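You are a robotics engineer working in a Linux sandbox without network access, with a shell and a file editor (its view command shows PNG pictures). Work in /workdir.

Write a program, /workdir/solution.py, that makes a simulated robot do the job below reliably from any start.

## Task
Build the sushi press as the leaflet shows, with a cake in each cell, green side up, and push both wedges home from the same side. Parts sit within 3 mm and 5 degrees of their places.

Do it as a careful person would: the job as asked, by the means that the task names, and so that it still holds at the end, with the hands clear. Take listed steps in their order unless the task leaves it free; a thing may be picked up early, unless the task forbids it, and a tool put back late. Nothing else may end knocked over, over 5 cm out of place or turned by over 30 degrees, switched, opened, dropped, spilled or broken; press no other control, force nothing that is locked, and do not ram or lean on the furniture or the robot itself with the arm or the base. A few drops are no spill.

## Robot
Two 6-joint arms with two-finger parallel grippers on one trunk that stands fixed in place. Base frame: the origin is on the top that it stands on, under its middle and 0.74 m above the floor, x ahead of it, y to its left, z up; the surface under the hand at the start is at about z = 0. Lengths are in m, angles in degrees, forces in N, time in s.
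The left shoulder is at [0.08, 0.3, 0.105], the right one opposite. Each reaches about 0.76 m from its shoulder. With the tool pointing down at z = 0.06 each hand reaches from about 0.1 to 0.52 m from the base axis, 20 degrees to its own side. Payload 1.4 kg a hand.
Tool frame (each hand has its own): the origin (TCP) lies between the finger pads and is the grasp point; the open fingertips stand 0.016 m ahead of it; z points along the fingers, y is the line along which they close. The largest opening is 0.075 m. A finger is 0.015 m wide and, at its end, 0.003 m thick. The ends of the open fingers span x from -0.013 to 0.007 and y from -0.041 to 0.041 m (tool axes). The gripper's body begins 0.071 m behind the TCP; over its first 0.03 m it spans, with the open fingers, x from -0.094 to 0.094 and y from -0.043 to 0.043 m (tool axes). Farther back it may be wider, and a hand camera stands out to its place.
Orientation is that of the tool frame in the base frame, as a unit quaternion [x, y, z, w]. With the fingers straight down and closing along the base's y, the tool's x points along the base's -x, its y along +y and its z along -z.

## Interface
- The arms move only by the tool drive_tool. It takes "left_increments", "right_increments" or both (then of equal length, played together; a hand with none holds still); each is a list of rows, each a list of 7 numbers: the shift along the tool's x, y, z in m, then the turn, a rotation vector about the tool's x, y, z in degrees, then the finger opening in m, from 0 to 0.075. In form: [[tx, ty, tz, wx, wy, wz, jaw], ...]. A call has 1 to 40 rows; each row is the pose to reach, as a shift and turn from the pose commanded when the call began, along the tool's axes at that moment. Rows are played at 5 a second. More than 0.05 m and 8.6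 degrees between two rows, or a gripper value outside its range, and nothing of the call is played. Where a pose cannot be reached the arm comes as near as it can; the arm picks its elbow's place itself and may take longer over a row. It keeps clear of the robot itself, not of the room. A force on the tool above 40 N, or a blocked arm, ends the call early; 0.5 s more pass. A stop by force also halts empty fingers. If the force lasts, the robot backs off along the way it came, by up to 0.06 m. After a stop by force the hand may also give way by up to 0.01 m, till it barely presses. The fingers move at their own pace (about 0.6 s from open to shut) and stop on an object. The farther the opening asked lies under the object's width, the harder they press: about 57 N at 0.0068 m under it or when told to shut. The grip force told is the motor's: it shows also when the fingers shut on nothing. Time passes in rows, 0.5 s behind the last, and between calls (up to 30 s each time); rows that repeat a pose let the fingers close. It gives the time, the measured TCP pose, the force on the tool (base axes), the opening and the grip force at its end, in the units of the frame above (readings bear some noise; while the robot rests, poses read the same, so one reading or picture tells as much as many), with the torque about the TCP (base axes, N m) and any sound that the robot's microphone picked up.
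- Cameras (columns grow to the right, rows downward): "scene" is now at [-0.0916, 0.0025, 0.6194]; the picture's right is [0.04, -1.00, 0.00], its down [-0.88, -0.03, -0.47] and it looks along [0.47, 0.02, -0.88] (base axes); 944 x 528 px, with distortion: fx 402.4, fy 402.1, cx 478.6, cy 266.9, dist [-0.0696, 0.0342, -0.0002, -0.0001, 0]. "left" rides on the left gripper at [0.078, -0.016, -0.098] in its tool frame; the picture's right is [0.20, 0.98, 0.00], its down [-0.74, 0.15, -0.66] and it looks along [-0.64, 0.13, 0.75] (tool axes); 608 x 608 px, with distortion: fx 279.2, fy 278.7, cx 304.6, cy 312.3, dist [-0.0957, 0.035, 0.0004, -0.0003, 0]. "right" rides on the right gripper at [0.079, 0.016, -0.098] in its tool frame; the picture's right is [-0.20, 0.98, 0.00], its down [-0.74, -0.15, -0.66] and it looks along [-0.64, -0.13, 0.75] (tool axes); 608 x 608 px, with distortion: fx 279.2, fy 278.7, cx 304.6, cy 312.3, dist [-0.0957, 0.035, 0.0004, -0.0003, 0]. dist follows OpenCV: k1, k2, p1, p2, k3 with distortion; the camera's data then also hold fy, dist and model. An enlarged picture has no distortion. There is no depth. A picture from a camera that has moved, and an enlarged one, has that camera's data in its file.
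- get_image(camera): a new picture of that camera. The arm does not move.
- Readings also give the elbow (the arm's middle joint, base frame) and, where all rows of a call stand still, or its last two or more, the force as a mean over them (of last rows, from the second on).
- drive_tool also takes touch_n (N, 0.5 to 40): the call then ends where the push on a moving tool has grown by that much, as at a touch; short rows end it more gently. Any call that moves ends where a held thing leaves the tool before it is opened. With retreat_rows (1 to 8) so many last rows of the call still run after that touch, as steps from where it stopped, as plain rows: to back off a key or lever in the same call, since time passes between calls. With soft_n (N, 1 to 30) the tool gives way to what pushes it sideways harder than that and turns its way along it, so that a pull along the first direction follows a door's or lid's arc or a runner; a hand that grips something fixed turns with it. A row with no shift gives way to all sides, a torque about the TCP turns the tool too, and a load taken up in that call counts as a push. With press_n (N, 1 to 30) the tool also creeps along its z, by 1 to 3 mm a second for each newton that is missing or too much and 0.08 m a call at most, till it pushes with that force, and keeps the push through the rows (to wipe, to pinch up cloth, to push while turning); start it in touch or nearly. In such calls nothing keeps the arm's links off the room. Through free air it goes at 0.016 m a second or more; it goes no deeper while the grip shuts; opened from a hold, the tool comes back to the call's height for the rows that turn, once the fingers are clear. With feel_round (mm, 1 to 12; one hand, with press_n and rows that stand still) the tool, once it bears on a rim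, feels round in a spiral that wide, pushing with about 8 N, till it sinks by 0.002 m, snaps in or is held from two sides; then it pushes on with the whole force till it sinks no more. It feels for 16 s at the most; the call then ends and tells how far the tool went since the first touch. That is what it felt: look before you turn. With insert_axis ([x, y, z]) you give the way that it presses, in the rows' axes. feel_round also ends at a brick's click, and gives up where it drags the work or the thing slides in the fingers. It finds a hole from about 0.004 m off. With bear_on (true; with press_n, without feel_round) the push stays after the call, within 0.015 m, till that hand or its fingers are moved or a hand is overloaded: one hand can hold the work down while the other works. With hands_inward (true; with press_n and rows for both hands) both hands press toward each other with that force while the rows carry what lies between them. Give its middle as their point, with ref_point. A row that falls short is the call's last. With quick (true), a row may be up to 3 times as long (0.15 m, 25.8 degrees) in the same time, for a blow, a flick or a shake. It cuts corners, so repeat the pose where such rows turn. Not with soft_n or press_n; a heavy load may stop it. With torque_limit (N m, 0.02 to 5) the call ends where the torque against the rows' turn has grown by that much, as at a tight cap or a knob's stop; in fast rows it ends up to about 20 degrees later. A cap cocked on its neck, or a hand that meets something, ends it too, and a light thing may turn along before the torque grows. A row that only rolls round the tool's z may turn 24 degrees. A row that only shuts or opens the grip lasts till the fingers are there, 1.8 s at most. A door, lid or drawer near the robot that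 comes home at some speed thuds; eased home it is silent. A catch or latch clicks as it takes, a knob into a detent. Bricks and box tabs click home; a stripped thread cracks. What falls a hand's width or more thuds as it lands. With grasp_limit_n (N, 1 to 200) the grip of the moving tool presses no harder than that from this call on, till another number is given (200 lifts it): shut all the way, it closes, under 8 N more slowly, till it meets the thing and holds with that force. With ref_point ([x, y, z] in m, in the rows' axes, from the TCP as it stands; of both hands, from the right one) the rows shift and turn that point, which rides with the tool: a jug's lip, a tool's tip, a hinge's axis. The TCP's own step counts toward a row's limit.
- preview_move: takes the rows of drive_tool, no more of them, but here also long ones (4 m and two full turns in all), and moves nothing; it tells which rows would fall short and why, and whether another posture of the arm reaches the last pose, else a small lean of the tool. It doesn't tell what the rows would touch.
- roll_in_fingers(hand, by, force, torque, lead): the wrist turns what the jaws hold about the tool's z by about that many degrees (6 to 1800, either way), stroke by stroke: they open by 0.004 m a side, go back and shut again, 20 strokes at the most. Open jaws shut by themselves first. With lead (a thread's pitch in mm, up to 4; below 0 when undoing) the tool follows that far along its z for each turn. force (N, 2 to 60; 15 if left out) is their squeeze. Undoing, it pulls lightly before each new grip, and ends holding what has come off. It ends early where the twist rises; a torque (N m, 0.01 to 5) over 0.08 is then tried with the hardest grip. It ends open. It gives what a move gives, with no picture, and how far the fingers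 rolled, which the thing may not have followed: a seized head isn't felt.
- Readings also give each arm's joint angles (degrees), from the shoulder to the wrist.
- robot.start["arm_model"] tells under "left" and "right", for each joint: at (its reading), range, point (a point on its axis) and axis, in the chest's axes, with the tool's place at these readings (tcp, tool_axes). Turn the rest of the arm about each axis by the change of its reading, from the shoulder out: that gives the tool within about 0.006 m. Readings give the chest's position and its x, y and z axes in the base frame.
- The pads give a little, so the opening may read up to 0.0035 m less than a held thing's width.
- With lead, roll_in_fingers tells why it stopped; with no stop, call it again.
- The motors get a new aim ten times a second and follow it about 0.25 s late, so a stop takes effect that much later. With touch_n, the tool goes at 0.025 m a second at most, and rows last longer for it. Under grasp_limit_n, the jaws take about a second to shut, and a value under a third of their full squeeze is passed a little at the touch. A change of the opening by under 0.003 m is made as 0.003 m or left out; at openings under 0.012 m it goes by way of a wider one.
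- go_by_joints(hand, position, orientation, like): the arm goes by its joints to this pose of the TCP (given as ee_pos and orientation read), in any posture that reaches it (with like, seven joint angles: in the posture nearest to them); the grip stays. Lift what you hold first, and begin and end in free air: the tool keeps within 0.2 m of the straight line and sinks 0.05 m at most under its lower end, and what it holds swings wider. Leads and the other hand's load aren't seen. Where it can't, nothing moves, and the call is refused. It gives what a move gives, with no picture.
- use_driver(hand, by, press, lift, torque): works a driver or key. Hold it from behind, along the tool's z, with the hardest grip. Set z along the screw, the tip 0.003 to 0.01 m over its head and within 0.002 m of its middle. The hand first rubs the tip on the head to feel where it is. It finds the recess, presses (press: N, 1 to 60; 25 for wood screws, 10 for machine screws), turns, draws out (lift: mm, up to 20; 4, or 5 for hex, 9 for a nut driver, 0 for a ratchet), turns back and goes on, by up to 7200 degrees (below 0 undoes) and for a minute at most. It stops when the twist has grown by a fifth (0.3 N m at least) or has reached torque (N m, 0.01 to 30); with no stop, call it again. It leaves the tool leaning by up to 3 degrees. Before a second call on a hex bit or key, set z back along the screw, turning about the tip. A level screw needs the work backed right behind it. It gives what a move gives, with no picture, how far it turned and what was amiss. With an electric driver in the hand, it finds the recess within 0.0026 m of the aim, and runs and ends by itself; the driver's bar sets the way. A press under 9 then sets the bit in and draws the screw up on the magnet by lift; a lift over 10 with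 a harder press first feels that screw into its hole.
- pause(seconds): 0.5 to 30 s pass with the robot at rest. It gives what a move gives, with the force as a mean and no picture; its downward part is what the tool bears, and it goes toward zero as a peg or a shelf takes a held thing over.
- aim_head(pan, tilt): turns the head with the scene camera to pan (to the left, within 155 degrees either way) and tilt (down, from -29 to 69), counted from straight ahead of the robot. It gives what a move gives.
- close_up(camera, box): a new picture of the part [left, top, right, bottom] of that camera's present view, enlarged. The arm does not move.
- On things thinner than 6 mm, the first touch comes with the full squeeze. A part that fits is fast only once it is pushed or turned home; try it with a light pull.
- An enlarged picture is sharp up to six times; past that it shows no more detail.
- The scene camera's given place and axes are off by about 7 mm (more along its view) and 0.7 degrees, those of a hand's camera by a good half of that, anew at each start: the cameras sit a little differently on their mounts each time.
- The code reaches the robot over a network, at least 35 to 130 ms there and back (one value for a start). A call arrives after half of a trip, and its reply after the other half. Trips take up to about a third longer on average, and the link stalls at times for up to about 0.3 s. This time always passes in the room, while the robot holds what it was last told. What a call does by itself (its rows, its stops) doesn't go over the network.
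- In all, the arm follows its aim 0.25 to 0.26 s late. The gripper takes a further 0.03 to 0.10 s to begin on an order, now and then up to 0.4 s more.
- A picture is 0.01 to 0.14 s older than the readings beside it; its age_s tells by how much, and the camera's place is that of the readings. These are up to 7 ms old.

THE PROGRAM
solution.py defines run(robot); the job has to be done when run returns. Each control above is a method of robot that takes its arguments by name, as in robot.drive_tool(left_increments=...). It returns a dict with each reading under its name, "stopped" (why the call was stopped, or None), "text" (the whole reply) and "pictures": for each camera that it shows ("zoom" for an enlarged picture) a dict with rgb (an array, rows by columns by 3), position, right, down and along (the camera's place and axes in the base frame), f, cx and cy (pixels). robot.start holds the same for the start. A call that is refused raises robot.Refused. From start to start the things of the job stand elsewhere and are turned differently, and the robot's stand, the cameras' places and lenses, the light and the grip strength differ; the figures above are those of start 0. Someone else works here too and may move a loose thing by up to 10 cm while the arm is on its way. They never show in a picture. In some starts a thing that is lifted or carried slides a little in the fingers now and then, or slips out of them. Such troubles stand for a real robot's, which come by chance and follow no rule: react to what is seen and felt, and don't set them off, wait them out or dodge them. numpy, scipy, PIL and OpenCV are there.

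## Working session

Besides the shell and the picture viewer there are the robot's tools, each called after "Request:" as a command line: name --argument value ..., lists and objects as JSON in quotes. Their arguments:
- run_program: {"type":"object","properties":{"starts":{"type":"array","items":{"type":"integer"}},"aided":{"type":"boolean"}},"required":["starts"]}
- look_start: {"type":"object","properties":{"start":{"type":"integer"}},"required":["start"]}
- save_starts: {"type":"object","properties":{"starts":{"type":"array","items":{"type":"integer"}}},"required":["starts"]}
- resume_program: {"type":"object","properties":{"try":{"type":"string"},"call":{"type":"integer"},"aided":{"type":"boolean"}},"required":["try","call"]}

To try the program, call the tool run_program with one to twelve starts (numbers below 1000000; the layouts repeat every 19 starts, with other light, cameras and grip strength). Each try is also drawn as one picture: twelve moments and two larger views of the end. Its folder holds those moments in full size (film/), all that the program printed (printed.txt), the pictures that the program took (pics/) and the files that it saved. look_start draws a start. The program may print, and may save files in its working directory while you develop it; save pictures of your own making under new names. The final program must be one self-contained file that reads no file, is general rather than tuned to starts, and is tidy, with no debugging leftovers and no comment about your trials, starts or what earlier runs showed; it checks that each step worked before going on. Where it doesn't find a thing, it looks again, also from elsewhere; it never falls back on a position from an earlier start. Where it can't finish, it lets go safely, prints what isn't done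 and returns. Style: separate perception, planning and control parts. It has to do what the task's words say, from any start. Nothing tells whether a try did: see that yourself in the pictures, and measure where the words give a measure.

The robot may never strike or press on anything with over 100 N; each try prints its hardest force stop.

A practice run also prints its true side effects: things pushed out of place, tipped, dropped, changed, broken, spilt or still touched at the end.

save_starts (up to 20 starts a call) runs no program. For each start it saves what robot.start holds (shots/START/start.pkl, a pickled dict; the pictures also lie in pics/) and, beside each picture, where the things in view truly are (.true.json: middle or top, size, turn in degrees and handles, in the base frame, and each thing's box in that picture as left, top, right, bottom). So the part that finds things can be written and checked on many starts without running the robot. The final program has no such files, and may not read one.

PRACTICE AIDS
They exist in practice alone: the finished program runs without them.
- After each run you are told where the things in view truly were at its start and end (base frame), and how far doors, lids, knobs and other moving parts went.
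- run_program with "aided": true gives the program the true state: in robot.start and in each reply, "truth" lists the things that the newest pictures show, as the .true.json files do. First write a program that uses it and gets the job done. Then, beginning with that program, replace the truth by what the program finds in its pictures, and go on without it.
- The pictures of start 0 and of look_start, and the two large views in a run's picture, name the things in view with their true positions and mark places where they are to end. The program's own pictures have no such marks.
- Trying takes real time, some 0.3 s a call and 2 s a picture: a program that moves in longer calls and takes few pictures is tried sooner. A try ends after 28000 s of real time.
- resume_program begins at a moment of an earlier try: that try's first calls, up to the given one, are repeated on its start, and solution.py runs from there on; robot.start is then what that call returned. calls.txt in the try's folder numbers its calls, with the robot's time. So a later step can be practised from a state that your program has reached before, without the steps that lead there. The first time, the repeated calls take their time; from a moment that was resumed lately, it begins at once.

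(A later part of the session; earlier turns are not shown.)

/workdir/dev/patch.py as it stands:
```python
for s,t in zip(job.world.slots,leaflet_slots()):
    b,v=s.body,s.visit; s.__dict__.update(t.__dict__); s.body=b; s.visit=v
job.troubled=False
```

```bash
cd /workdir && sed -n 505,625p runs/072_start162/calls.txt | awk '{print $1,$2,$4}' | tr '\n' ';'; ls runs/072_start162/pics | tail -150 | tr '\n' ' '; cat dev/fin.py; cat dev/tail.py
```

```text
505 883.6 close_up;506 886.1 close_up;507 886.3 close_up;508 886.5 close_up;509 886.8 close_up;510 887.0 close_up;511 889.4 close_up;512 889.6 close_up;513 889.8 close_up;514 890.1 close_up;515 890.3 close_up;516 892.8 close_up;517 893.1 close_up;518 893.3 close_up;519 893.6 close_up;520 893.8 close_up;521 896.2 close_up;522 896.5 close_up;523 896.7 close_up;524 896.9 close_up;525 897.1 close_up;526 899.6 close_up;527 899.8 close_up;528 900.0 close_up;529 900.3 close_up;530 900.5 close_up;531 902.9 close_up;532 903.1 close_up;533 903.3 close_up;534 903.6 close_up;535 903.8 close_up;536 906.3 close_up;537 906.5 close_up;538 906.8 close_up;539 907.0 close_up;540 907.2 close_up;541 909.6 close_up;542 909.8 close_up;543 910.0 close_up;544 910.2 close_up;545 910.5 close_up;546 912.9 close_up;547 913.2 close_up;548 913.5 close_up;549 913.7 close_up;550 913.9 close_up;551 916.5 close_up;552 916.7 close_up;553 917.0 close_up;554 917.2 close_up;555 917.4 close_up;556 919.8 close_up;557 920.0 close_up;558 920.4 close_up;559 920.6 close_up;560 920.8 close_up;561 923.2 close_up;562 923.5 close_up;563 923.7 close_up;564 923.9 close_up;565 924.2 close_up;566 926.5 close_up;567 926.8 close_up;568 927.0 close_up;569 927.2 close_up;570 927.5 close_up;571 929.8 close_up;572 930.1 close_up;573 930.3 close_up;574 930.5 close_up;575 930.8 close_up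;576 933.3 close_up;577 933.5 close_up;578 933.7 close_up;579 934.0 close_up;580 934.2 close_up;581 936.4 close_up;582 936.9 close_up;583 937.1 close_up;584 937.4 close_up;585 937.6 close_up;586 940.0 close_up;587 940.2 close_up;588 940.5 close_up;589 940.8 close_up;590 941.0 close_up;591 943.5 close_up;592 943.7 close_up;593 944.0 close_up;594 944.2 close_up;595 944.4 close_up;596 946.9 close_up;597 947.2 close_up;598 947.4 close_up;599 947.6 close_up;600 947.9 close_up;601 950.3 close_up;602 950.5 close_up;603 950.7 close_up;604 951.0 close_up;605 951.2 close_up;606 953.8 close_up;607 954.0 close_up;608 954.3 close_up;609 954.5 close_up;610 954.7 close_up;611 957.2 close_up;612 957.4 close_up;613 957.6 close_up;614 957.9 close_up;615 958.1 close_up;616 960.4 close_up;617 960.6 close_up;618 960.9 close_up;619 961.1 close_up;620 961.3 close_up;621 963.6 close_up;622 963.9 close_up;623 964.1 close_up;624 964.3 close_up;625 964.5 close_up;597_zoom.json 597_zoom.png 598_zoom.json 598_zoom.png 599_zoom.json 599_zoom.png 600_zoom.json 600_zoom.png 601_zoom.json 601_zoom.png 602_zoom.json 602_zoom.png 603_zoom.json 603_zoom.png 604_zoom.json 604_zoom.png 605_zoom.json 605_zoom.png 606_zoom.json 606_zoom.png 607_zoom.json 607_zoom.png 608_zoom.json 608_zoom.png 609_zoom.json 609_zoom.png 610_zoom.json 610_zoom.png 611_zoom.json 611_zoom.png 612_zoom.json 612_zoom.png 613_zoom.json 613_zoom.png 614_zoom.json 614_zoom.png 615_zoom.json 615_zoom.png 616_zoom.json 616_zoom.png 617_zoom.json 617_zoom.png 618_zoom.json 618_zoom.png 619_zoom.json 619_zoom.png 620_zoom.json 620_zoom.png 621_zoom.json 621_zoom.png 622_zoom.json 622_zoom.png 623_zoom.json 623_zoom.png 624_zoom.json 624_zoom.png 625_zoom.json 625_zoom.png 626_zoom.json 626_zoom.png 627_zoom.json 627_zoom.png 628_zoom.json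 628_zoom.png 629_zoom.json 629_zoom.png 630_zoom.json 630_zoom.png 631_zoom.json 631_zoom.png 632_zoom.json 632_zoom.png 633_zoom.json 633_zoom.png 634_zoom.json 634_zoom.png 635_zoom.json 635_zoom.png 636_zoom.json 636_zoom.png 637_zoom.json 637_zoom.png 638_zoom.json 638_zoom.png 639_zoom.json 639_zoom.png 640_zoom.json 640_zoom.png 641_zoom.json 641_zoom.png 642_zoom.json 642_zoom.png 643_zoom.json 643_zoom.png 644_zoom.json 644_zoom.png 645_zoom.json 645_zoom.png 646_zoom.json 646_zoom.png 647_zoom.json 647_zoom.png 648_zoom.json 648_zoom.png 649_zoom.json 649_zoom.png 650_zoom.json 650_zoom.png 651_zoom.json 651_zoom.png 652_zoom.json 652_zoom.png 653_zoom.json 653_zoom.png 654_zoom.json 654_zoom.png 655_zoom.json 655_zoom.png 656_zoom.json 656_zoom.png 657_zoom.json 657_zoom.png 658_zoom.json 658_zoom.png 659_zoom.json 659_zoom.png 660_zoom.json 660_zoom.png 661_zoom.json 661_zoom.png 662_zoom.json 662_zoom.png 663_zoom.json 663_zoom.png 664_zoom.json 664_zoom.png 665_zoom.json 665_zoom.png 667_zoom.json 667_zoom.png 668_zoom.json 668_zoom.png 669_zoom.json 669_zoom.png 670_zoom.json 670_zoom.png 671_zoom.json 671_zoom.png 672_zoom.json 672_zoom.png # replay the first survey of a final-build run from its pics
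exec(open('/workdir/dev/off.py').read())
import json
def fpic(d,n):
    p=json.load(open('%s/pics/%03d_zoom.json'%(d,n))); p['rgb']=cv2.imread('%s/pics/%03d_zoom.png'%(d,n))[...,::-1].copy(); return p
def first_survey(d,start,first=8):
    class R:
        Refused=KeyError
        def __init__(s): s.start=pickle.load(open('/workdir/shots/%d/start.pkl'%start,'rb')); s.n=first-1
        def close_up(s,**kw): s.n+=1; return {'pictures':{'zoom':fpic(d,s.n)}}
    job=_Job(R())
    for side,arm in job.arms.items(): arm.update(tool_pose(side,PARKED[side]))
    _truth[0]=json.load(open('/workdir/shots/%d/pics/000_scene.true.json'%start))
    if isinstance(_truth[0],dict): _truth[0]=next(v for v in _truth[0].values() if isinstance(v,list))
    return job

# ---------------- dev harness ----------------
import pickle,time,traceback,sys,os
np.set_printoptions(precision=1,suppress=True,linewidth=200)
_log=open('dev.txt','w'); _t0=time.time(); _n=[0]; _job=[None]; _truth=[[]]; _pic=[0]
_NAMES={'sushi press base':'base','long mould wall':'long wall','thick end wall':'end wall','thin divider':'divider','knotweed sushi cake':'cake','pressing lid':'lid','cross bar':'bar','wedge':'wedge','sushi mould board':'mould board','sushi cake board':'cake board'}
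def L(*a):
    print('%4.0f %4.0f #%d'%(time.time()-_t0,_job[0].rig.readings.get('time_s',0) if _job[0] else 0,_n[0]),*a,file=_log,flush=True)
def _tw(T): return to_twist(T)/np.r_[[MM]*3,[DEG]*3]
_still={}
def _watch(truth):
    for t in truth:
        if t['name'] in _NAMES and 'board' not in t['name'] and 'base' not in t['name']: continue
        if 'bowl' in t['name']: continue
        c=np.array(t.get('centre',t.get('top',[0,0,0])),float); s=_still.setdefault(t['name'],[c,c])
        if np.linalg.norm(c-s[1])>3*MM: L('!! TRUE MOVE',t['name'],(c-s[1])/MM); s[1]=c
class _Robot:
    def __init__(s,r):
        s.r=r; s.start=r.start; s.Refused=r.Refused; s.f=None if os.environ.get('REPLAY') else open('calls.pkl','wb'); s.save('start',{},r.start); _truth[0]=r.start.get('truth',[])
    def save(s,name,kw,rep):
        if s.f is None: return
        rep=dict(rep); rep['pictures']={k:dict(p,rgb=cv2.imencode('.png',np.ascontiguousarray(p['rgb']),[cv2.IMWRITE_PNG_COMPRESSION,1])[1]) for k,p in (rep.get('pictures') or {}).items()}
        pickle.dump((name,kw,rep),s.f); s.f.flush()
    def __getattr__(s,name):
        def f(**kw):
            rep=getattr(s.r,name)(**kw); _n[0]+=1; s.save(name,kw,rep)
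            if rep.get('truth'): _truth[0]=rep['truth']; _watch(rep['truth'])
            if name=='drive_tool':
                side='left' if 'left_increments' in kw else 'right'
                snd=[l for l in rep.get('text','').split('\n') if 'sound' in l.lower() or 'heard' in l.lower()]
                if rep['stopped'] or snd or 'touch_n' in kw or 'short' in rep.get('text',''): L('      drive',side,len(kw[side+'_increments']),np.array(kw[side+'_increments'][-1][:3])/MM,{k:v for k,v in kw.items() if 'incr' not in k},'F',np.array(rep[side+'_contact_force']),'w %.1f'%(rep[side+'_gripper_width']/MM),(rep['stopped'] or '')[:70],snd or '','SHORT' if 'short' in rep.get('text','') else '')
            return rep
        return f
def _err(b):
    ts=[t for t in _truth[0] if _NAMES.get(t['name'])==b.kind]
    if not ts: return ''
    t=min(ts,key=lambda t:np.linalg.norm(b.middle()-t['centre']))
    return 'err %s yaw %.0f/%.0f tilt %.0f/%.0f'%((b.middle()-t['centre'])/MM,math.atan2(b.T[1,0],b.T[0,0])/DEG,t['yaw'],math.acos(min(1,b.T[2,2]))/DEG,t['tilt'])
def _true_off(slot,w):
    ts=[t for t in _truth[0] if _NAMES.get(t['name'])==slot.kind]; bs=[t for t in _truth[0] if t['name']=='sushi press base']
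    if not ts or not bs: return ''
    c=np.array(bs[0]['centre'])*(1,1,0); B=max((pose(c)@turn(Z,bs[0]['yaw']*DEG+k) for k in (0,math.pi)),key=lambda T:T[0,1])
    o=min((apply(inverse(B),t['centre'])-apply(slot.local,SHAPES[slot.kind].centre) for t in ts),key=np.linalg.norm)
    return 'TRUE %s'%(o/MM)
def _draw(views,bodies,tag):
    for view in views:
        im=np.ascontiguousarray((255*(view.rgb[...,::-1]/255)**.75).astype(np.uint8))
        for b in bodies:
            if not view.shows(b): continue
            t=Trace(view,b,_job[0].world.bodies,most=500)
            for u in view.project(apply(b.T,t.points)): cv2.circle(im,tuple(np.round(u*16).astype(int)),12,(255,0,0) if b.carrier is not view.camera else (0,0,255),-1,cv2.LINE_AA,4)
        cv2.putText(im,'%d %s'%(_n[0],tag),(4,16),0,.55,(0,255,255),2)
        os.makedirs('ov',exist_ok=True); _pic[0]+=1; cv2.imwrite('ov/%03d_%03d_%s.jpg'%(_n[0],_pic[0],tag),im)
def _wrap(cls,name,after=None,before=None):
    f=getattr(cls,name)
    def g(s,*a,**k):
        c=before(s,*a,**k) if before else None
        r=f(s,*a,**k)
        if after: after(s,r,c,*a,**k)
        return r
    setattr(cls,name,g)
_last=[None]; _views=[]
_locate=locate
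def locate(*a,**k):
    r=_locate(*a,**k); _last[0]='%.2f/%d'%r[:2]; return r
_wrap(Eyes,'hand_view',lambda s,r,c,*a,**k:_views.append(r) or _views.__delitem__(slice(0,-5)))
_wrap(Eyes,'scene_view',lambda s,r,c,*a,**k:_views.append(r) or _views.__delitem__(slice(0,-5)))
def _a(s,r,c,arm,views,without=None):
    L('    press',arm.side,r,_last[0],'cam moved',_tw(inverse(c)@arm.camera.T),'mount',arm.calibration.state[12:15]/MM,'sd',np.sqrt(np.diag(arm.calibration.covariance)[12:15])/MM)
    if without is None: _draw(views,s.world.bodies,'press')
_wrap(Eyes,'fit_press',_a,lambda s,arm,*a,**k:arm.camera.T)
def _a(s,r,c,arm,view,**k):
    P=inverse(arm.tool()@PAD); L('    held',r,_last[0],'moved',_tw(P@arm.held.T@inverse(P@c)),'w %.1f'%(arm.width()/MM),_err(arm.held))
    _draw([view],[arm.held],'held')
_wrap(Eyes,'fit_bar_ends',lambda s,r,c,b:(L('    ends',_last[0],(b.middle()-c)/MM,_err(b),'base',_err(s.world.base)),_draw(_views[-1:],[b],'ends')),lambda s,b:b.middle())
_wrap(Eyes,'fit_held',_a,lambda s,arm,view,**k:arm.held.T)
def _a(s,r,c,arm,body):
    L('    loose',body.kind,r,_last[0],'moved',_tw(inverse(c[0])@body.T),'cam',_tw(inverse(c[1])@arm.camera.T),_err(body)); _draw(_views[-1:],s.world.bodies,'loose')
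_wrap(Eyes,'fit_loose',_a,lambda s,arm,body:(body.T,arm.camera.T))
def _a(s,r,c,arm,slot,fall):
    o,a=slot.offset(s.world.base,slot.body); L('    seated',r,_last[0],o/MM,_true_off(slot,s.world),'%.1f deg'%(a/DEG),_err(slot.body)); _draw(_views[-1:],s.world.bodies,'seated')
_wrap(Eyes,'fit_seated',_a)
_wrap(Eyes,'fit_pushed_press',lambda s,r,c,arm,view:(L('    pushed',r,_last[0],'wedge by',(arm.held.middle()-c)/MM),_draw([view],s.world.bodies,'pushed')),lambda s,arm,view:arm.held.middle())
_wrap(Eyes,'check_press',lambda s,r,c,*a:L('    check moved' if r else '    check',r,_last[0],_tw(inverse(c)@s.world.base.T)),lambda s,*a:s.world.base.T)
def _a(s,r,c,*a):
    L('  survey: missing',s.world.missing(COUNTS),'cam',_tw(inverse(s.scene_prior.mean)@s.scene.T))
    for b in s.world.bodies: L('      %-11s q%.2f'%(b.kind,b.quality),b.middle()/MM,'tilt %.0f'%(math.acos(min(1,b.T[2,2]))/DEG),_err(b))
    _draw(_views[-5:],s.world.bodies,'survey')
_wrap(Eyes,'survey',_a)
_wrap(Eyes,'search_missing',lambda s,r,c,arm:(L('    sweep missing',s.world.missing(RESTS)),_draw([r],s.world.bodies,'sweep')))
_wrap(Eyes,'find_again',lambda s,r,c,arm,b:(L('    find again',b in s.world.bodies,b.middle()/MM,_err(b)),_draw(_views[-1:],s.world.bodies,'again')))
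def _v(v): return v and '%s w%.0f tilt %.0f %s jaw %.0f g%.1f c%.1f drop %s at %s'%(v.side,v.grip.width/MM,math.acos(min(1,-v.T[2,2]))/DEG,'cam-low' if v.T[2,0]<-.1 else 'cam-high' if v.T[2,0]>.1 else '',v.jaw/MM,getattr(v.grip,'cost',0),v.cost,v.drop,v.T[:3,3]/MM)
_choose=choose_part
def choose_part(w,c,slot):
    r=_choose(w,c,slot); L('PICK',slot.name,r and _v(r[1]),r and (r[1].grip.askew/DEG if r[1].grip.askew.any() else '')); return r
_wrap(Router,'next_visit',lambda s,r,c,*a:L('PUT',_v(r),*(('HANDOVER to',_v(r.taker)) if r and r.taker else ())))
_wrap(Eyes,'fit_offered',lambda s,r,c,t,g:(L('    offered',_last[0],'hand by',(t.tool()[:3,3]-c)/MM,_err(g.held)),_draw(_views[-1:],[g.held],'offered')),lambda s,t,g:t.tool()[:3,3])
_wrap(Arm,'feel_to',lambda s,r,c,T,f:L('    feel_to left %.1f'%(r/MM),(s.tool()[:3,3]-T[:3,3])/MM,'%.1f deg'%(distance(s.tool(),T)[1]/DEG)))
_wrap(Arm,'set_jaw',lambda s,r,c,jaw,**k:k and L('    shut',k,'w %.1f'%(s.width()/MM),'N',s.rig.readings[s.side+'_gripper_force']))
_wrap(Job,'__init__',lambda s,r,c,*a:_job.__setitem__(0,s))
import io
class _P(pickle.Pickler):
    def persistent_id(s,o):
        if isinstance(o,Shape): return next((k for k,v in SHAPES.items() if v is o),'cake')
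        if isinstance(o,_Robot): return '@robot'
        if isinstance(o,type) and globals().get(o.__name__) is o: return '@'+o.__name__
        if isinstance(o,np.ndarray) and o.dtype==np.uint8 and o.ndim==3: return ('rgb',o.shape)
def _unsnap(data,robot):
    class U(pickle.Unpickler):
        def persistent_load(s,k):
            return np.broadcast_to(np.uint8(0),k[1]) if isinstance(k,tuple) else robot if k=='@robot' else globals()[k[1:]] if k[0]=='@' else SHAPES[k]
    return U(io.BytesIO(data)).load()
def _snap(tag,*extra):
    b=io.BytesIO(); _P(b).dump((_job[0],extra,_truth[0]))
    with open('snaps.pkl','ab') as f: pickle.dump((_n[0],tag,b.getvalue()),f)
def _snaps(d):
    f=open(d+'/snaps.pkl','rb'); out=[]
    while True:
        try: out.append(pickle.load(f))
        except EOFError: return out
_SNAP=[True]
for _name in ('fit_loose','find_again','fit_seated','fit_held','fit_press'):
    _wrap(Eyes,_name,None,lambda s,arm,*a,_name=_name,**k:_SNAP[0] and _snap(_name,arm,*[x for x in a if not isinstance(x,(View,list))]))
for _name in ('pick','put'):
    _wrap(Job,_name,None,lambda s,*a,_name=_name:_SNAP[0] and _snap(_name,*a))
_print=print
def print(*a,**k):
    _print(*a,**k)
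    if not k: L('!!',*a)
    if not k and sys.exc_info()[0] not in (None,Trouble): _print('UNEXPECTED',traceback.format_exc()[-900:]); L('!! UNEXPECTED',traceback.format_exc()[-900:])
_run=run; _Job=Job
def run(robot):
    global Job
    robot=_Robot(robot)
    if robot.start['time_s']>0:
        d,n=open('/workdir/dev/resume.txt').read().split(); _n[0]=int(n)
        job,extra,_=_unsnap([x for x in _snaps(d) if x[0]==int(n)][-1][2],robot); _job[0]=job
        Job.__new__=lambda c,*a:job; Job.__init__=lambda s,r:None; Job.prepare=lambda s:None
        if os.path.exists('/workdir/dev/patch.py'): 
            g=dict(globals(),job=job,extra=extra); exec(open('/workdir/dev/patch.py').read(),g)
            if g.get('STOP'): return
    try: _run(robot)
    except Exception: print(traceback.format_exc()[-1500:])
    L('end')
    try: _judge(robot)
    except Exception: print(traceback.format_exc()[-600:])
def _judge(robot):
    if not _truth[0]: return
    robot.get_image(camera='scene'); w=_job[0].world; bad=[]; out=[]
    bs=[t for t in _truth[0] if t['name']=='sushi press base'][0]
    B=max((pose(np.array(bs['centre'])*(1,1,0))@turn(Z,bs['yaw']*DEG+k) for k in (0,math.pi)),key=lambda T:T[0,1])
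    for slot in w.slots:
        ts=[t for t in _truth[0] if _NAMES.get(t['name'])==slot.kind]
        if slot.kind=='cake': ts=[t for t in ts if np.linalg.norm(apply(inverse(B),t['centre'])-apply(slot.local,SHAPES['cake'].centre))<25*MM]
        if not ts and slot.kind=='cake' and slot.body: continue
        if not ts: bad.append(slot.name+' unseen'); continue
        o,t=min((((apply(inverse(B),t['centre'])-apply(slot.local,SHAPES[slot.kind].centre))/MM,t) for t in ts),key=lambda x:np.linalg.norm(x[0]))
        if np.linalg.norm(o)>(7 if slot.kind=='cake' else 2.9) or t['tilt']>4: bad.append('%s %s t%d'%(slot.name,o.round(),t['tilt']))
        if slot.kind=='wedge': out.append(round(o[1],1))
    print('JUDGE','FAIL '+'; '.join(bad)[:300] if bad else 'OK','wedges',*out,{k:((v[1]-v[0])/MM).round().tolist() for k,v in _still.items() if np.linalg.norm(v[1]-v[0])>3*MM} or '')
```

```bash
cd /workdir && cat src/70_job.py
```

```text
# ======================================================================================
# Control: the job
# ======================================================================================
FOLDED = np.array([0, 0, 0, 70, 0, 0]) * DEG
GROPING = (0, 0, 2.5, -2.5, 5, -5)
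MOVES_PER_SLOT, PUSHES = 30, 4


class Job:
    """Builds the press slot by slot, and looks after each step whether it worked."""

    def __init__(self, robot):
        self.rig, self.world = Rig(robot), World()
        self.arms = {side: Arm(self.rig, side) for side in SIDES}
        self.calibrations = {side: arm.calibration for side, arm in self.arms.items()}
        self.eyes, self.troubled = Eyes(self.rig, self.arms, self.world), False

    @contextlib.contextmanager
    def step(self, name):
        """A step that may go wrong, for whatever reason; the table is then looked over before the next one."""
        try:
            yield
        except Exception as trouble:
            print(f'{name}: {trouble}.')
            self.troubled = True

    # ---------------------------------------------------------------- getting about
    def mover(self, arm):
        others = [node for other in self.arms.values() if other is not arm for node in other.nodes()]
        return arm.mover(Space(self.world.obstacles(without=arm.held) + others))

    def travel(self, arm, q):
        margins = (10 * MM, 5 * MM) if arm.calibrated else (24 * MM, 14 * MM)
        path = self.mover(arm).path(arm.q, q, margins)
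        if path is None:
            raise Trouble(f'no free way for the {arm.side} arm')
        arm.follow(path)

    def park(self, arm):
        if travel(arm.q, PARKED[arm.side]) > 30 * MM:
            self.travel(arm, PARKED[arm.side])

    def use(self, side):
        """Gets the other arm out of the way and this one ready."""
        arm = self.arms[side]
        for other in self.arms.values():
            if other is not arm:
                self.park(other)
        if not arm.calibrated:
            self.calibrate(arm)
        return arm

    def calibrate(self, arm):
        """Looks at the press from postures that tell most about where the arm truly is."""
        base, good = self.world.base, 0
        arm.set_jaw(WIDEST)
        postures = self.mover(arm).viewpoints(base.T[:3, 3] + 0.04 * Z, (0.2, 0.32), [], 60)
        for _ in range(min(10, len(postures))):
            gains = [np.linalg.slogdet(arm.calibration.expected_camera(q)[1])[1] - 2 * travel(arm.q, q)
                     for q in postures]
            self.travel(arm, postures.pop(int(np.argmax(gains))))
            if self.eyes.check_press():
                arm.calibration.doubt(1.0 * bool(good))
                raise Trouble('the press has been moved')
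            view = self.eyes.hand_view(arm, base.corners() if good > 1 else None, 10 * MM)
            good += self.eyes.fit_press(arm, [view])
            if good == 5:
                arm.calibrated = True
                return
        arm.calibration.doubt(1.0 * bool(good))
        raise Trouble(f'the {arm.side} camera does not make out the press')

    # ---------------------------------------------------------------- finding things
    def prepare(self):
        """Takes the arms out of the scene camera's way and finds the things on the table."""
        for arm in self.arms.values():
            arm.follow([arm.q, FOLDED, PARKED[arm.side]])
        pan = self.rig.readings['head pan, tilt'][0]
        for change in (0, 15, -15, 35, -35):
            self.eyes.aim_head(pan + change)
            wide = self.eyes.find_base()
            if wide:
                with self.step('Looking for the parts'):
                    self.sweep(self.eyes.survey(wide))
                return
        raise Trouble('the base of the press is not to be seen')

    def sweep(self, wide, needed=None):
        """Searches with the hands' cameras where the scene camera could not see; for a needed kind, everywhere."""
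        xs, ys = (np.arange(*span, 0.02) for span in self.world.zone())
        spots = np.array(list(itertools.product(xs, ys, [0.02])))
        weights = np.where(wide.inside(wide.project(spots), 10) & wide.unhidden(spots, self.world.bodies), 1.0, 8.0)
        weights[(spots[:, 0] < 0.04) | ~in_sight(spots.mean(0) + 100 * Z, spots, self.world.obstacles()[1:], 0.0)] = 0.0
        if self.world.lost_at is not None:
            weights *= 1 + 30 * (np.linalg.norm((spots - self.world.lost_at)[:, :2], axis=1) < 0.06)
        for _ in range(14):
            urgent = needed and self.lacks(needed)
            if not self.world.missing(RESTS) or self.holder() or not (urgent or (weights > 1).sum() > 12):
                return
            promise = ndimage.gaussian_filter(weights.reshape(len(xs), len(ys)), 3).ravel()
            target = spots[(promise * (weights > 0)).argmax()]
            weights[np.linalg.norm(spots - target, axis=1) < 0.05] = 0.0
            arm = self.use('left' if target[1] > 0 else 'right')
            if self.turn_camera_to(arm, target):
                view = self.eyes.search_missing(arm)
                near = np.linalg.norm(spots - arm.camera.T[:3, 3], axis=1) < 0.42
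                weights[near & view.inside(view.project(spots), 50) & view.unhidden(spots, self.world.bodies)] = 0.0

    def lacks(self, kind):
        """Whether no part of that kind is known to lie about, or one of them has been lost."""
        lost = self.world.lost_at is not None and self.world.missing([kind])
        return bool(lost) or not any(body.kind == kind for body in self.world.loose())

    def turn_camera_to(self, arm, target, without=None):
        """Takes the hand to a new place from which its camera sees a point; False if there is none."""
        self.back_off(arm)
        arm.set_jaw(WIDEST)
        postures = self.mover(arm).viewpoints(target, (0.17, 0.3), self.world.obstacles(without)[1:], 12)
        postures = [q for q in postures if travel(arm.q, q) > 60 * MM]
        if postures:
            self.travel(arm, min(postures, key=lambda q: travel(arm.q, q)))
        return bool(postures)

    # ---------------------------------------------------------------- taking a part
    def pick(self, slot):
        choice = choose_part(self.world, self.calibrations, slot)
        if choice is None:
            for body in self.world.loose():
                if body.kind == slot.kind:
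                    self.look_again(body)
            raise Trouble(f'no {slot.kind} can be taken')
        router, visit = choice
        arm, body = self.use(visit.side), router.body
        self.hover(arm, visit.T, visit)
        if not self.eyes.fit_loose(arm, body):
            self.seek(arm, body, visit.grip)
            return
        if body.kind != slot.kind:
            return
        if body.kind != 'long wall' and slot is self.world.next_slot() and slot.has_taken(self.world.base, body):
            self.world.seat(slot, body)
            slot.visit = visit
            return
        planned, visit = visit, router.take(arm.side, visit.grip, body.T)
        if visit is None or np.greater(distance(visit.T, planned.T), (9 * MM, 12 * DEG)).any():
            return
        self.grasp(arm, body, visit)

    def seek(self, arm, body, grip):
        """Looks for a part that doesn't show before the hand. If it lies there after all, the view was a poor one."""
        expected = body.middle()
        if not self.eyes.find_again(arm, body):
            self.look_again(body)
        if np.linalg.norm(body.middle() - expected) < 10 * MM:
            body.failed_grips += (grip.T,)
            body.poor_views += 1

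    def look_again(self, body):
        """Looks for a part from close by; forgets it if it isn't there."""
        arm = self.use('left' if body.middle()[1] > 0 else 'right')
        self.turn_camera_to(arm, body.middle(), body)
        if not self.eyes.find_again(arm, body):
            self.world.forget(body)

    def back_off(self, arm):
        way = self.mover(arm).way_out(arm.q, 20 * MM)
        if way:
            arm.follow(way)

    def close_on(self, arm, body, visit):
        """Brings the open fingers round a part and shuts them. The grip counts as failed till it has proved good."""
        grip = visit.grip
        arm.jaw = visit.jaw
        body.failed_grips += (grip.T,)
        arm.slide(moved(visit.T, visit.away))
        arm.feel_to(moved(visit.T, 4 * MM * unit(visit.away)), LIGHT_TOUCH)
        if arm.feel_to(visit.T, LIGHT_TOUCH) > 3 * MM:
            arm.slide(moved(visit.T, visit.away))
            raise Trouble(f'the fingers met something on their way to the {body.kind}')
        if body.kind == 'cake':
            arm.shut_softly(grip.width)
        else:
            arm.set_jaw(0.0, grasp_limit_n=SQUEEZE)
        if not least_width(body.kind, grip.width) < arm.width() < grip.width + 3 * MM:
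            if body.kind in CROSS_WALLS and grip.width < 12 * MM and 4 * MM < arm.width() < 11 * MM:
                body.thickness += np.sign(arm.width() - grip.width)
                self.world.sort_cross_walls()
            arm.set_jaw(max(visit.jaw, min(arm.width() + 6 * MM, WIDEST)))
            arm.slide(moved(visit.T, visit.away))
            raise Trouble(f'the fingers did not close on the {body.kind} as they should')

    def grasp(self, arm, body, visit):
        self.close_on(arm, body, visit)
        arm.take_hold(body, visit.grip)
        height = body.middle()[2]
        arm.slide(moved(arm.tool(), FIRST_LIFT * Z))
        seen = self.eyes.fit_held(arm, self.eyes.hand_view(arm, body.corners(), 10 * MM), first=True)
        if body.middle()[2] < height + FIRST_LIFT / 2:
            self.release(arm, visit)
            raise Trouble(f'the {body.kind} did not come up with the fingers')
        body.failed_grips = body.failed_grips[:-1]
        if seen and body.kind != 'cake' and visit.grip.flush:
            self.eyes.learn_from_grip(arm, visit.grip)

    # ---------------------------------------------------------------- putting it down
    def put(self, arm, slot):
        self.check_walls()
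        router = Router(self.world, self.calibrations, arm.held, slot)
        visit = router.next_visit(arm.side, arm.grip())
        if visit is None:
            raise Trouble(f'no place for the {arm.held.kind} as it is held')
        if visit.taker:
            self.hand_over(arm, visit)
        elif visit.drop is None:
            self.set_down(arm, visit)
        else:
            self.insert(arm, slot, router, visit)

    def check_walls(self):
        """Checks the press and its long walls, which fall over easily; True if the press has been moved."""
        has_moved = self.eyes.check_press()
        if self.eyes.toppled_walls():
            raise Trouble('a long wall does not show in its groove')
        return has_moved

    def carry_to(self, arm, part):
        """Carries the held part to a pose; False if a look before the last stretch shows that it has slid."""
        planned = part @ arm.grip().T
        way = self.mover(arm).way_out(arm.calibration.joints(planned), 10 * MM)
        if way and len(way) > 1:
            self.travel(arm, way[-1])
            self.look_at_held(arm)
            if np.greater(distance(part @ arm.grip().T, planned), (5 * MM, 4 * DEG)).any():
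                return False
        self.travel(arm, arm.calibration.joints(part @ arm.grip().T))
        return True

    def look_at_held(self, arm, *points):
        """Fits the held part anew and gives the hand's view, which also shows the points."""
        view = self.eyes.hand_view(arm, np.vstack([arm.held.corners(), *points]), 15 * MM)
        self.eyes.fit_held(arm, view)
        return view

    def release(self, arm, visit):
        arm.part_with()
        self.withdraw(arm, visit)

    def withdraw(self, arm, visit):
        arm.set_jaw(visit.jaw)
        if arm.slide(moved(arm.tool(), visit.away)):
            raise Trouble('the opened hand is caught')

    def set_down(self, arm, visit):
        body = arm.held
        if not self.carry_to(arm, moved(visit.part, 15 * MM * Z)):
            return
        arm.feel_to(moved(visit.part, -3 * MM * Z) @ arm.grip().T, LIGHT_TOUCH)
        self.release(arm, visit)
        body.T = self.world.ground().resting_prior(body, 1, 1).mean
        body.rested += (body.T,)

    def hand_over(self, giver, visit):
        body, take, taker = giver.held, visit.taker, self.arms[visit.taker.side]
        if not taker.calibrated:
            self.use(taker.side)
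        self.use(giver.side)
        if not self.carry_to(giver, visit.part):
            return
        self.look_at_held(giver)
        if np.greater(distance(giver.grip().T, visit.grip.T), (3 * MM, 4 * DEG)).any():
            return
        self.hover(taker, body.T @ take.grip.T, take)
        self.eyes.fit_offered(taker, giver)
        self.close_on(taker, body, Visit(take.side, take.grip, body.T, take.jaw, take.away, take.cost))
        taker.take_hold(giver.part_with(), take.grip)
        body.failed_grips = body.failed_grips[:-1]
        self.withdraw(giver, visit)
        self.park(giver)
        self.eyes.fit_held(taker, self.eyes.hand_view(taker, body.corners(), 10 * MM), first=True)

    def insert(self, arm, slot, router, visit):
        body, base, slot.visit = arm.held, self.world.base, visit
        home = inverse(base.T) @ moved(visit.part, -visit.drop * router.way)

        def part_at(out):
            return base.T @ moved(home, out * slot.way)
        if not self.carry_to(arm, part_at(slot.clear)):
            return
        self.align(arm, part_at(slot.clear), part_at(0))
        visit = router.seat(arm.side, arm.grip(), part_at(0))
        if visit is None or visit.cost > slot.visit.cost + 2.5:
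            return
        mouth = slot.entry + 5 * MM
        if slot.clear > mouth + 10 * MM:
            arm.feel_to(part_at(mouth) @ arm.grip().T, LIGHT_TOUCH)
            self.align(arm, part_at(mouth), part_at(0))
        for attempt, aside in enumerate(GROPING[:1] if body.kind == 'cake' else GROPING):
            aside = aside * (0.6 if body.kind == 'wedge' else 1) * MM * unit(np.cross(arm.tool()[:3, 1], router.way))
            if attempt:
                arm.slide(part_at(mouth) @ arm.grip().T)
                if self.check_walls():
                    still_inside = (body.T - part_at(slot.entry - 2 * MM))[:3, 3] @ base.T[:3, :3] @ slot.way < 0
                    if still_inside:
                        return self.leave_in(arm, slot, visit)
                    break
                self.align(arm, moved(part_at(mouth), aside), part_at(0))
            if self.enter(arm, slot, part_at, visit.drop, aside):
                return self.leave_in(arm, slot, visit)
            print(f'The {slot.name} stuck short of its place.')
        arm.slide(moved(arm.tool(), (part_at(slot.clear) - body.T)[:3, 3]))

    def leave_in(self, arm, slot, visit):
        body = arm.held
        self.release(arm, visit)
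        self.world.seat(slot, body)
        slot.visit = visit
        self.confirm(arm, slot)

    def enter(self, arm, slot, part_at, drop, aside):
        """Moves the held part from the mouth of its slot to where it is let go; False if it missed.

        A part that jams well inside is let go there: drawn back, it could lift its neighbours.
        """
        if slot.kind == 'wedge':
            return self.thread(arm, moved(part_at(slot.entry - 8 * MM), aside), part_at(drop))
        begun = moved(part_at(slot.entry - 4.5 * MM), aside)
        if slot.kind == 'cake':
            return self.ease_down(arm, begun) and self.ease_down(arm, part_at(drop))
        if slot.kind in CROSS_WALLS and not self.ease_down(arm, begun):
            return False
        return self.lower(arm, moved(part_at(drop), aside), not drop) or arm.held.T[2, 3] < begun[2, 3] - 2.5 * MM

    def lower(self, arm, part, to_rest):
        """Lowers the held part to a pose, and a little beyond if it is to come to rest there; False if it sticks."""
        beyond = 1.5 * MM * to_rest
        force = LIGHT_TOUCH if arm.held.kind in ('cake', 'lid') else FIRM_TOUCH
        arm.feel_to(moved(part, -beyond * Z) @ arm.grip().T, force)
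        return arm.held.T[2, 3] - part[2, 3] < 2.5 * MM

    def thread(self, arm, begun, home):
        """Puts a wedge's tip into its post and slides it on along the bar; False if the tip missed.

        The light press yields to a miss unfelt, so this is told from a picture. Beyond the post the tip is raised,
        or it could catch in the bar's hole.
        """
        arm.feel_to(begun @ arm.grip().T, LIGHT_TOUCH)
        view = self.look_at_held(arm, apply(home, arm.held.shape.corners))
        reckoned = arm.held.T[2, 3]
        if not self.eyes.fit_pushed_press(arm, view) or (inverse(arm.held.T) @ begun)[1, 3] > 4.5 * MM:
            return False
        on_bar = home[2, 3] - 0.7 * MM - np.clip(arm.held.T[2, 3] - reckoned, 0, 2 * MM)
        raised = turn(X, 3 * DEG)
        for part in (begun @ raised, home @ shift(y=-8 * MM) @ raised, home):
            if arm.feel_to(moved(part, (on_bar - part[2, 3]) * Z) @ arm.grip().T, LIGHT_TOUCH) > 7 * MM:
                break
        return (inverse(begun) @ arm.held.T)[1, 3] > 3 * MM

    def ease_down(self, arm, part):
        """Lowers the held part a short way; False if it met something. It then turns in the grip, mostly unfelt."""
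        reached, before = self.lower(arm, part, False), arm.held.corners()
        self.look_at_held(arm)
        displaced = np.linalg.norm(arm.held.corners() - before, axis=1).max()
        return reached and displaced < (3.5 if arm.held.kind == 'cake' else 2.5) * MM

    def align(self, arm, part, home):
        """Brings the held part to a pose by the press, as the hand's camera sees them both."""
        corners = arm.held.shape.corners
        for _ in range(4):
            view = self.look_at_held(arm, apply(home, corners))
            if not self.eyes.fit_press(arm, [view]) and not self.eyes.fit_press(arm, [self.eyes.hand_view(arm)]):
                arm.calibration.doubt(0.15)
                raise Trouble('the press does not show where it should')
            if arm.held.kind == 'bar':
                self.eyes.fit_bar_ends(arm.held)
                arm.held_at = arm.held.local
            error = np.linalg.norm(arm.held.corners() - apply(part, corners), axis=1).max()
            if error > 0.6 * MM and 1.5 * MM < arm.feel_to(part @ arm.grip().T, FIRM_TOUCH) < 4 * MM:
                arm.feel_to(part @ arm.grip().T, FIRM_TOUCH)
            if error < 2.5 * MM:
                return

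    def inspect(self, arm, slot, from_here):
        """Fits a part that was let go in its slot, if need be also from elsewhere; False if it doesn't show."""
        body, seen = slot.body, False
        for attempt in range(not from_here, 3):
            if attempt and not self.turn_camera_to(arm, slot.top(self.world.base), body):
                break
            self.world.seat(slot, body)
            seen = self.eyes.fit_seated(arm, slot, slot.visit.drop or 0.0)
            if seen and (attempt or slot.has_taken(self.world.base, body)):
                break
        return seen

    def confirm(self, arm, slot, from_here=True):
        """Looks whether the part has gone into its place; if not, it counts as loose again."""
        body, seen = slot.body, self.inspect(arm, slot, from_here)
        if seen and slot.has_taken(self.world.base, body):
            if body.kind != 'wedge':
                self.world.seat(slot, body)
            return True
        print(f'The {slot.name} does not sit in its place.')
        self.world.unseat(slot)
        if not seen:
            self.world.forget(body)
        return False

    # ---------------------------------------------------------------- the wedges
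    def drive_home(self, slot):
        """Looks at a wedge in its post and pushes it to its depth; True if it was there already."""
        base, further, visit = self.world.base, 0.0, wedge_squeeze(self.world, self.calibrations, slot)
        arm = self.use(visit.side)
        self.hover(arm, visit.T, visit)
        for push in range(PUSHES):
            if not self.confirm(arm, slot):
                return False
            if slot.holds(base, slot.body):
                return push == 0
            depth = slot.offset(base, slot.body)[0][1]
            further -= np.clip(depth / 2, -1 * MM, 1 * MM) * bool(push)
            if not -19 * MM < depth < PLAY['wedge'][0][1] * MM:
                self.reset_wedge(self.use(slot.visit.side), slot)
            visit = wedge_squeeze(self.world, self.calibrations, slot, further)
            arm = self.use(visit.side)
            self.squeeze_in(arm, slot, visit)
        self.confirm(arm, slot)
        return False

    def squeeze_in(self, arm, slot, visit):
        behind = np.clip(slot.offset(self.world.base, slot.body)[0][1] + 9 * MM, -11 * MM, 0) * visit.part[:3, 1]
        self.hover(arm, moved(visit.T, behind), visit)
        self.eyes.fit_press(arm, [self.eyes.hand_view(arm, slot.body.corners(), 60 * MM)], without=slot.body)
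        if arm.feel_to(moved(visit.T, behind), LIGHT_TOUCH) < 4 * MM:
            arm.slide(visit.T)
            for jaw in visit.grip.width + np.array([12, 8, 4, 0]) * MM:
                arm.set_jaw(jaw, grasp_limit_n=GENTLE_SQUEEZE)
            arm.set_jaw(visit.jaw)
        arm.slide(moved(arm.tool(), visit.away))
        self.eyes.check_press()

    def reset_wedge(self, arm, slot):
        """Takes a wedge that is too deep or too far out by the head again, and leaves it just short of its place."""
        base, body, visit = self.world.base, slot.body, slot.visit
        grip, depth = shift(y=-3 * MM) @ visit.grip.T, slot.offset(base, body)[0][1]
        self.hover(arm, body.T @ grip, visit)
        arm.feel_to(body.T @ grip, LIGHT_TOUCH)
        arm.set_jaw(0.0, grasp_limit_n=GENTLE_SQUEEZE)
        if abs(arm.width() - visit.grip.width) < 2 * MM:
            for along in (depth, -slot.drops[0]):
                body.T = slot.poses(base)[0] @ shift(y=along)
                arm.feel_to(body.T @ grip, LIGHT_TOUCH)
        arm.set_jaw(visit.jaw)
        arm.slide(moved(arm.tool(), visit.away))

    def hover(self, arm, T, visit):
        """Brings the hand, opened as for the visit, to where it would set out for a pose."""
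        if abs(arm.jaw - visit.jaw) > 1 * MM:
            self.back_off(arm)
            arm.set_jaw(visit.jaw)
        if distance(arm.tool(), moved(T, visit.away))[0] > 20 * MM or distance(arm.tool(), T)[1] > 10 * DEG:
            self.travel(arm, arm.calibration.joints(moved(T, visit.away)))
        else:
            arm.slide(moved(T, visit.away))

    # ---------------------------------------------------------------- the whole
    def holder(self):
        return next((arm for arm in self.arms.values() if arm.held), None)

    def recover(self):
        """Finds out anew where things are after something went wrong."""
        for arm in self.arms.values():
            if arm.has_lost_hold():
                body = arm.part_with()
                self.back_off(arm)
                arm.set_jaw(WIDEST)
                if not self.eyes.find_again(arm, body):
                    self.world.forget(body)
        for arm in self.arms.values():
            self.park(arm)
        wide, slot = self.eyes.survey(), self.world.next_slot()
        if self.holder() or self.reclaim(slot):
            return
        self.sweep(wide, slot.kind)
        if self.lacks(slot.kind):
            slot.moves += MOVES_PER_SLOT // 8
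            self.world.refuted.clear()
            raise Trouble(f'a {slot.kind} is not to be found')

    def reclaim(self, slot):
        """Looks whether a part that was lost or doubted at its slot lies in it after all."""
        world = self.world
        there = [body for body in world.loose()
                 if body.kind == slot.kind and slot.is_near(world.base, body.middle(), 15 * MM)]
        lost = world.missing([slot.kind]) and world.lost_at is not None
        fallen = lost and slot.is_near(world.base, world.lost_at, 0.1)
        if not slot.visit or not (there or fallen):
            return False
        arm = self.use(slot.visit.side)
        if not there:
            there = [Body(slot.kind, slot.poses(world.base)[0])]
            world.bodies += there
        world.seat(slot, there[0])
        return self.confirm(arm, slot, from_here=False)

    def advance(self, slot):
        """Makes one move toward filling a slot. What lies on the press out of its turn is taken off first."""
        world, arm = self.world, self.holder()
        if arm and arm.held.kind == slot.kind:
            self.put(arm, slot)
        elif arm:
            self.unload(arm)
        else:
            strays = [body for body in world.loose() if body.kind != slot.kind and world.on_press(body)]
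            self.pick(world.next_slot(max(strays, key=lambda body: body.middle()[2]).kind) if strays else slot)

    def fill(self):
        """Works on the first empty slot till none is left; False if one of them takes too many moves."""
        world = self.world
        while slot := world.next_slot():
            slot.moves += 1
            if slot.moves > MOVES_PER_SLOT:
                return False
            with self.step(f'The {slot.name}'):
                if self.troubled or (not self.holder() and self.lacks(slot.kind)):
                    self.recover()
                self.troubled = False
                if world.next_slot() is slot:
                    self.advance(slot)
            if slot.body:
                world.lost_at = None
        return True

    def build(self):
        """Fills the slots in their order. Work on one wedge can loosen the other, so they are seen to in turn."""
        self.prepare()
        wedges = [slot for slot in self.world.slots if slot.kind == 'wedge']
        for round_ in range(1, 2 * PUSHES):
            if not self.fill():
                return
            with self.step('Pushing a wedge home'):
                if self.drive_home(wedges[round_ % 2]) and round_ > 1 and not self.world.unfinished():
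                    return

    def unload(self, arm):
        """Lays the held part on the table or, if no place is found there, on whatever is under it."""
        slot = next(slot for slot in self.world.slots if slot.kind == arm.held.kind)
        router = Router(self.world, self.calibrations, arm.held, slot)
        visit = router.relay(arm.side, arm.grip())[1] or router.lay_aside(arm.side, arm.grip())
        if visit:
            self.set_down(arm, visit)
        else:
            arm.feel_to(moved(arm.tool(), -arm.held.corners()[:, 2].min() * Z), LIGHT_TOUCH)
            arm.part_with()
            arm.set_jaw(min(arm.width() + 10 * MM, WIDEST))

    def leave(self):
        """Empties both hands and takes them clear."""
        for arm in sorted(self.arms.values(), key=lambda arm: arm.held is None):
            for _ in range(6):
                with self.step(f'Clearing the {arm.side} hand'):
                    if arm.has_lost_hold():
                        arm.part_with()
                    if not arm.held:
                        self.park(arm)
                        break
                    self.unload(arm)


def run(robot):
    job = Job(robot)
    with job.step('Giving up'):
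        job.build()
    job.leave()
    undone = [slot.name for slot in job.world.unfinished()]
    print('Not in place: ' + ', '.join(undone) + '.' if undone else 'The press is built.')
```

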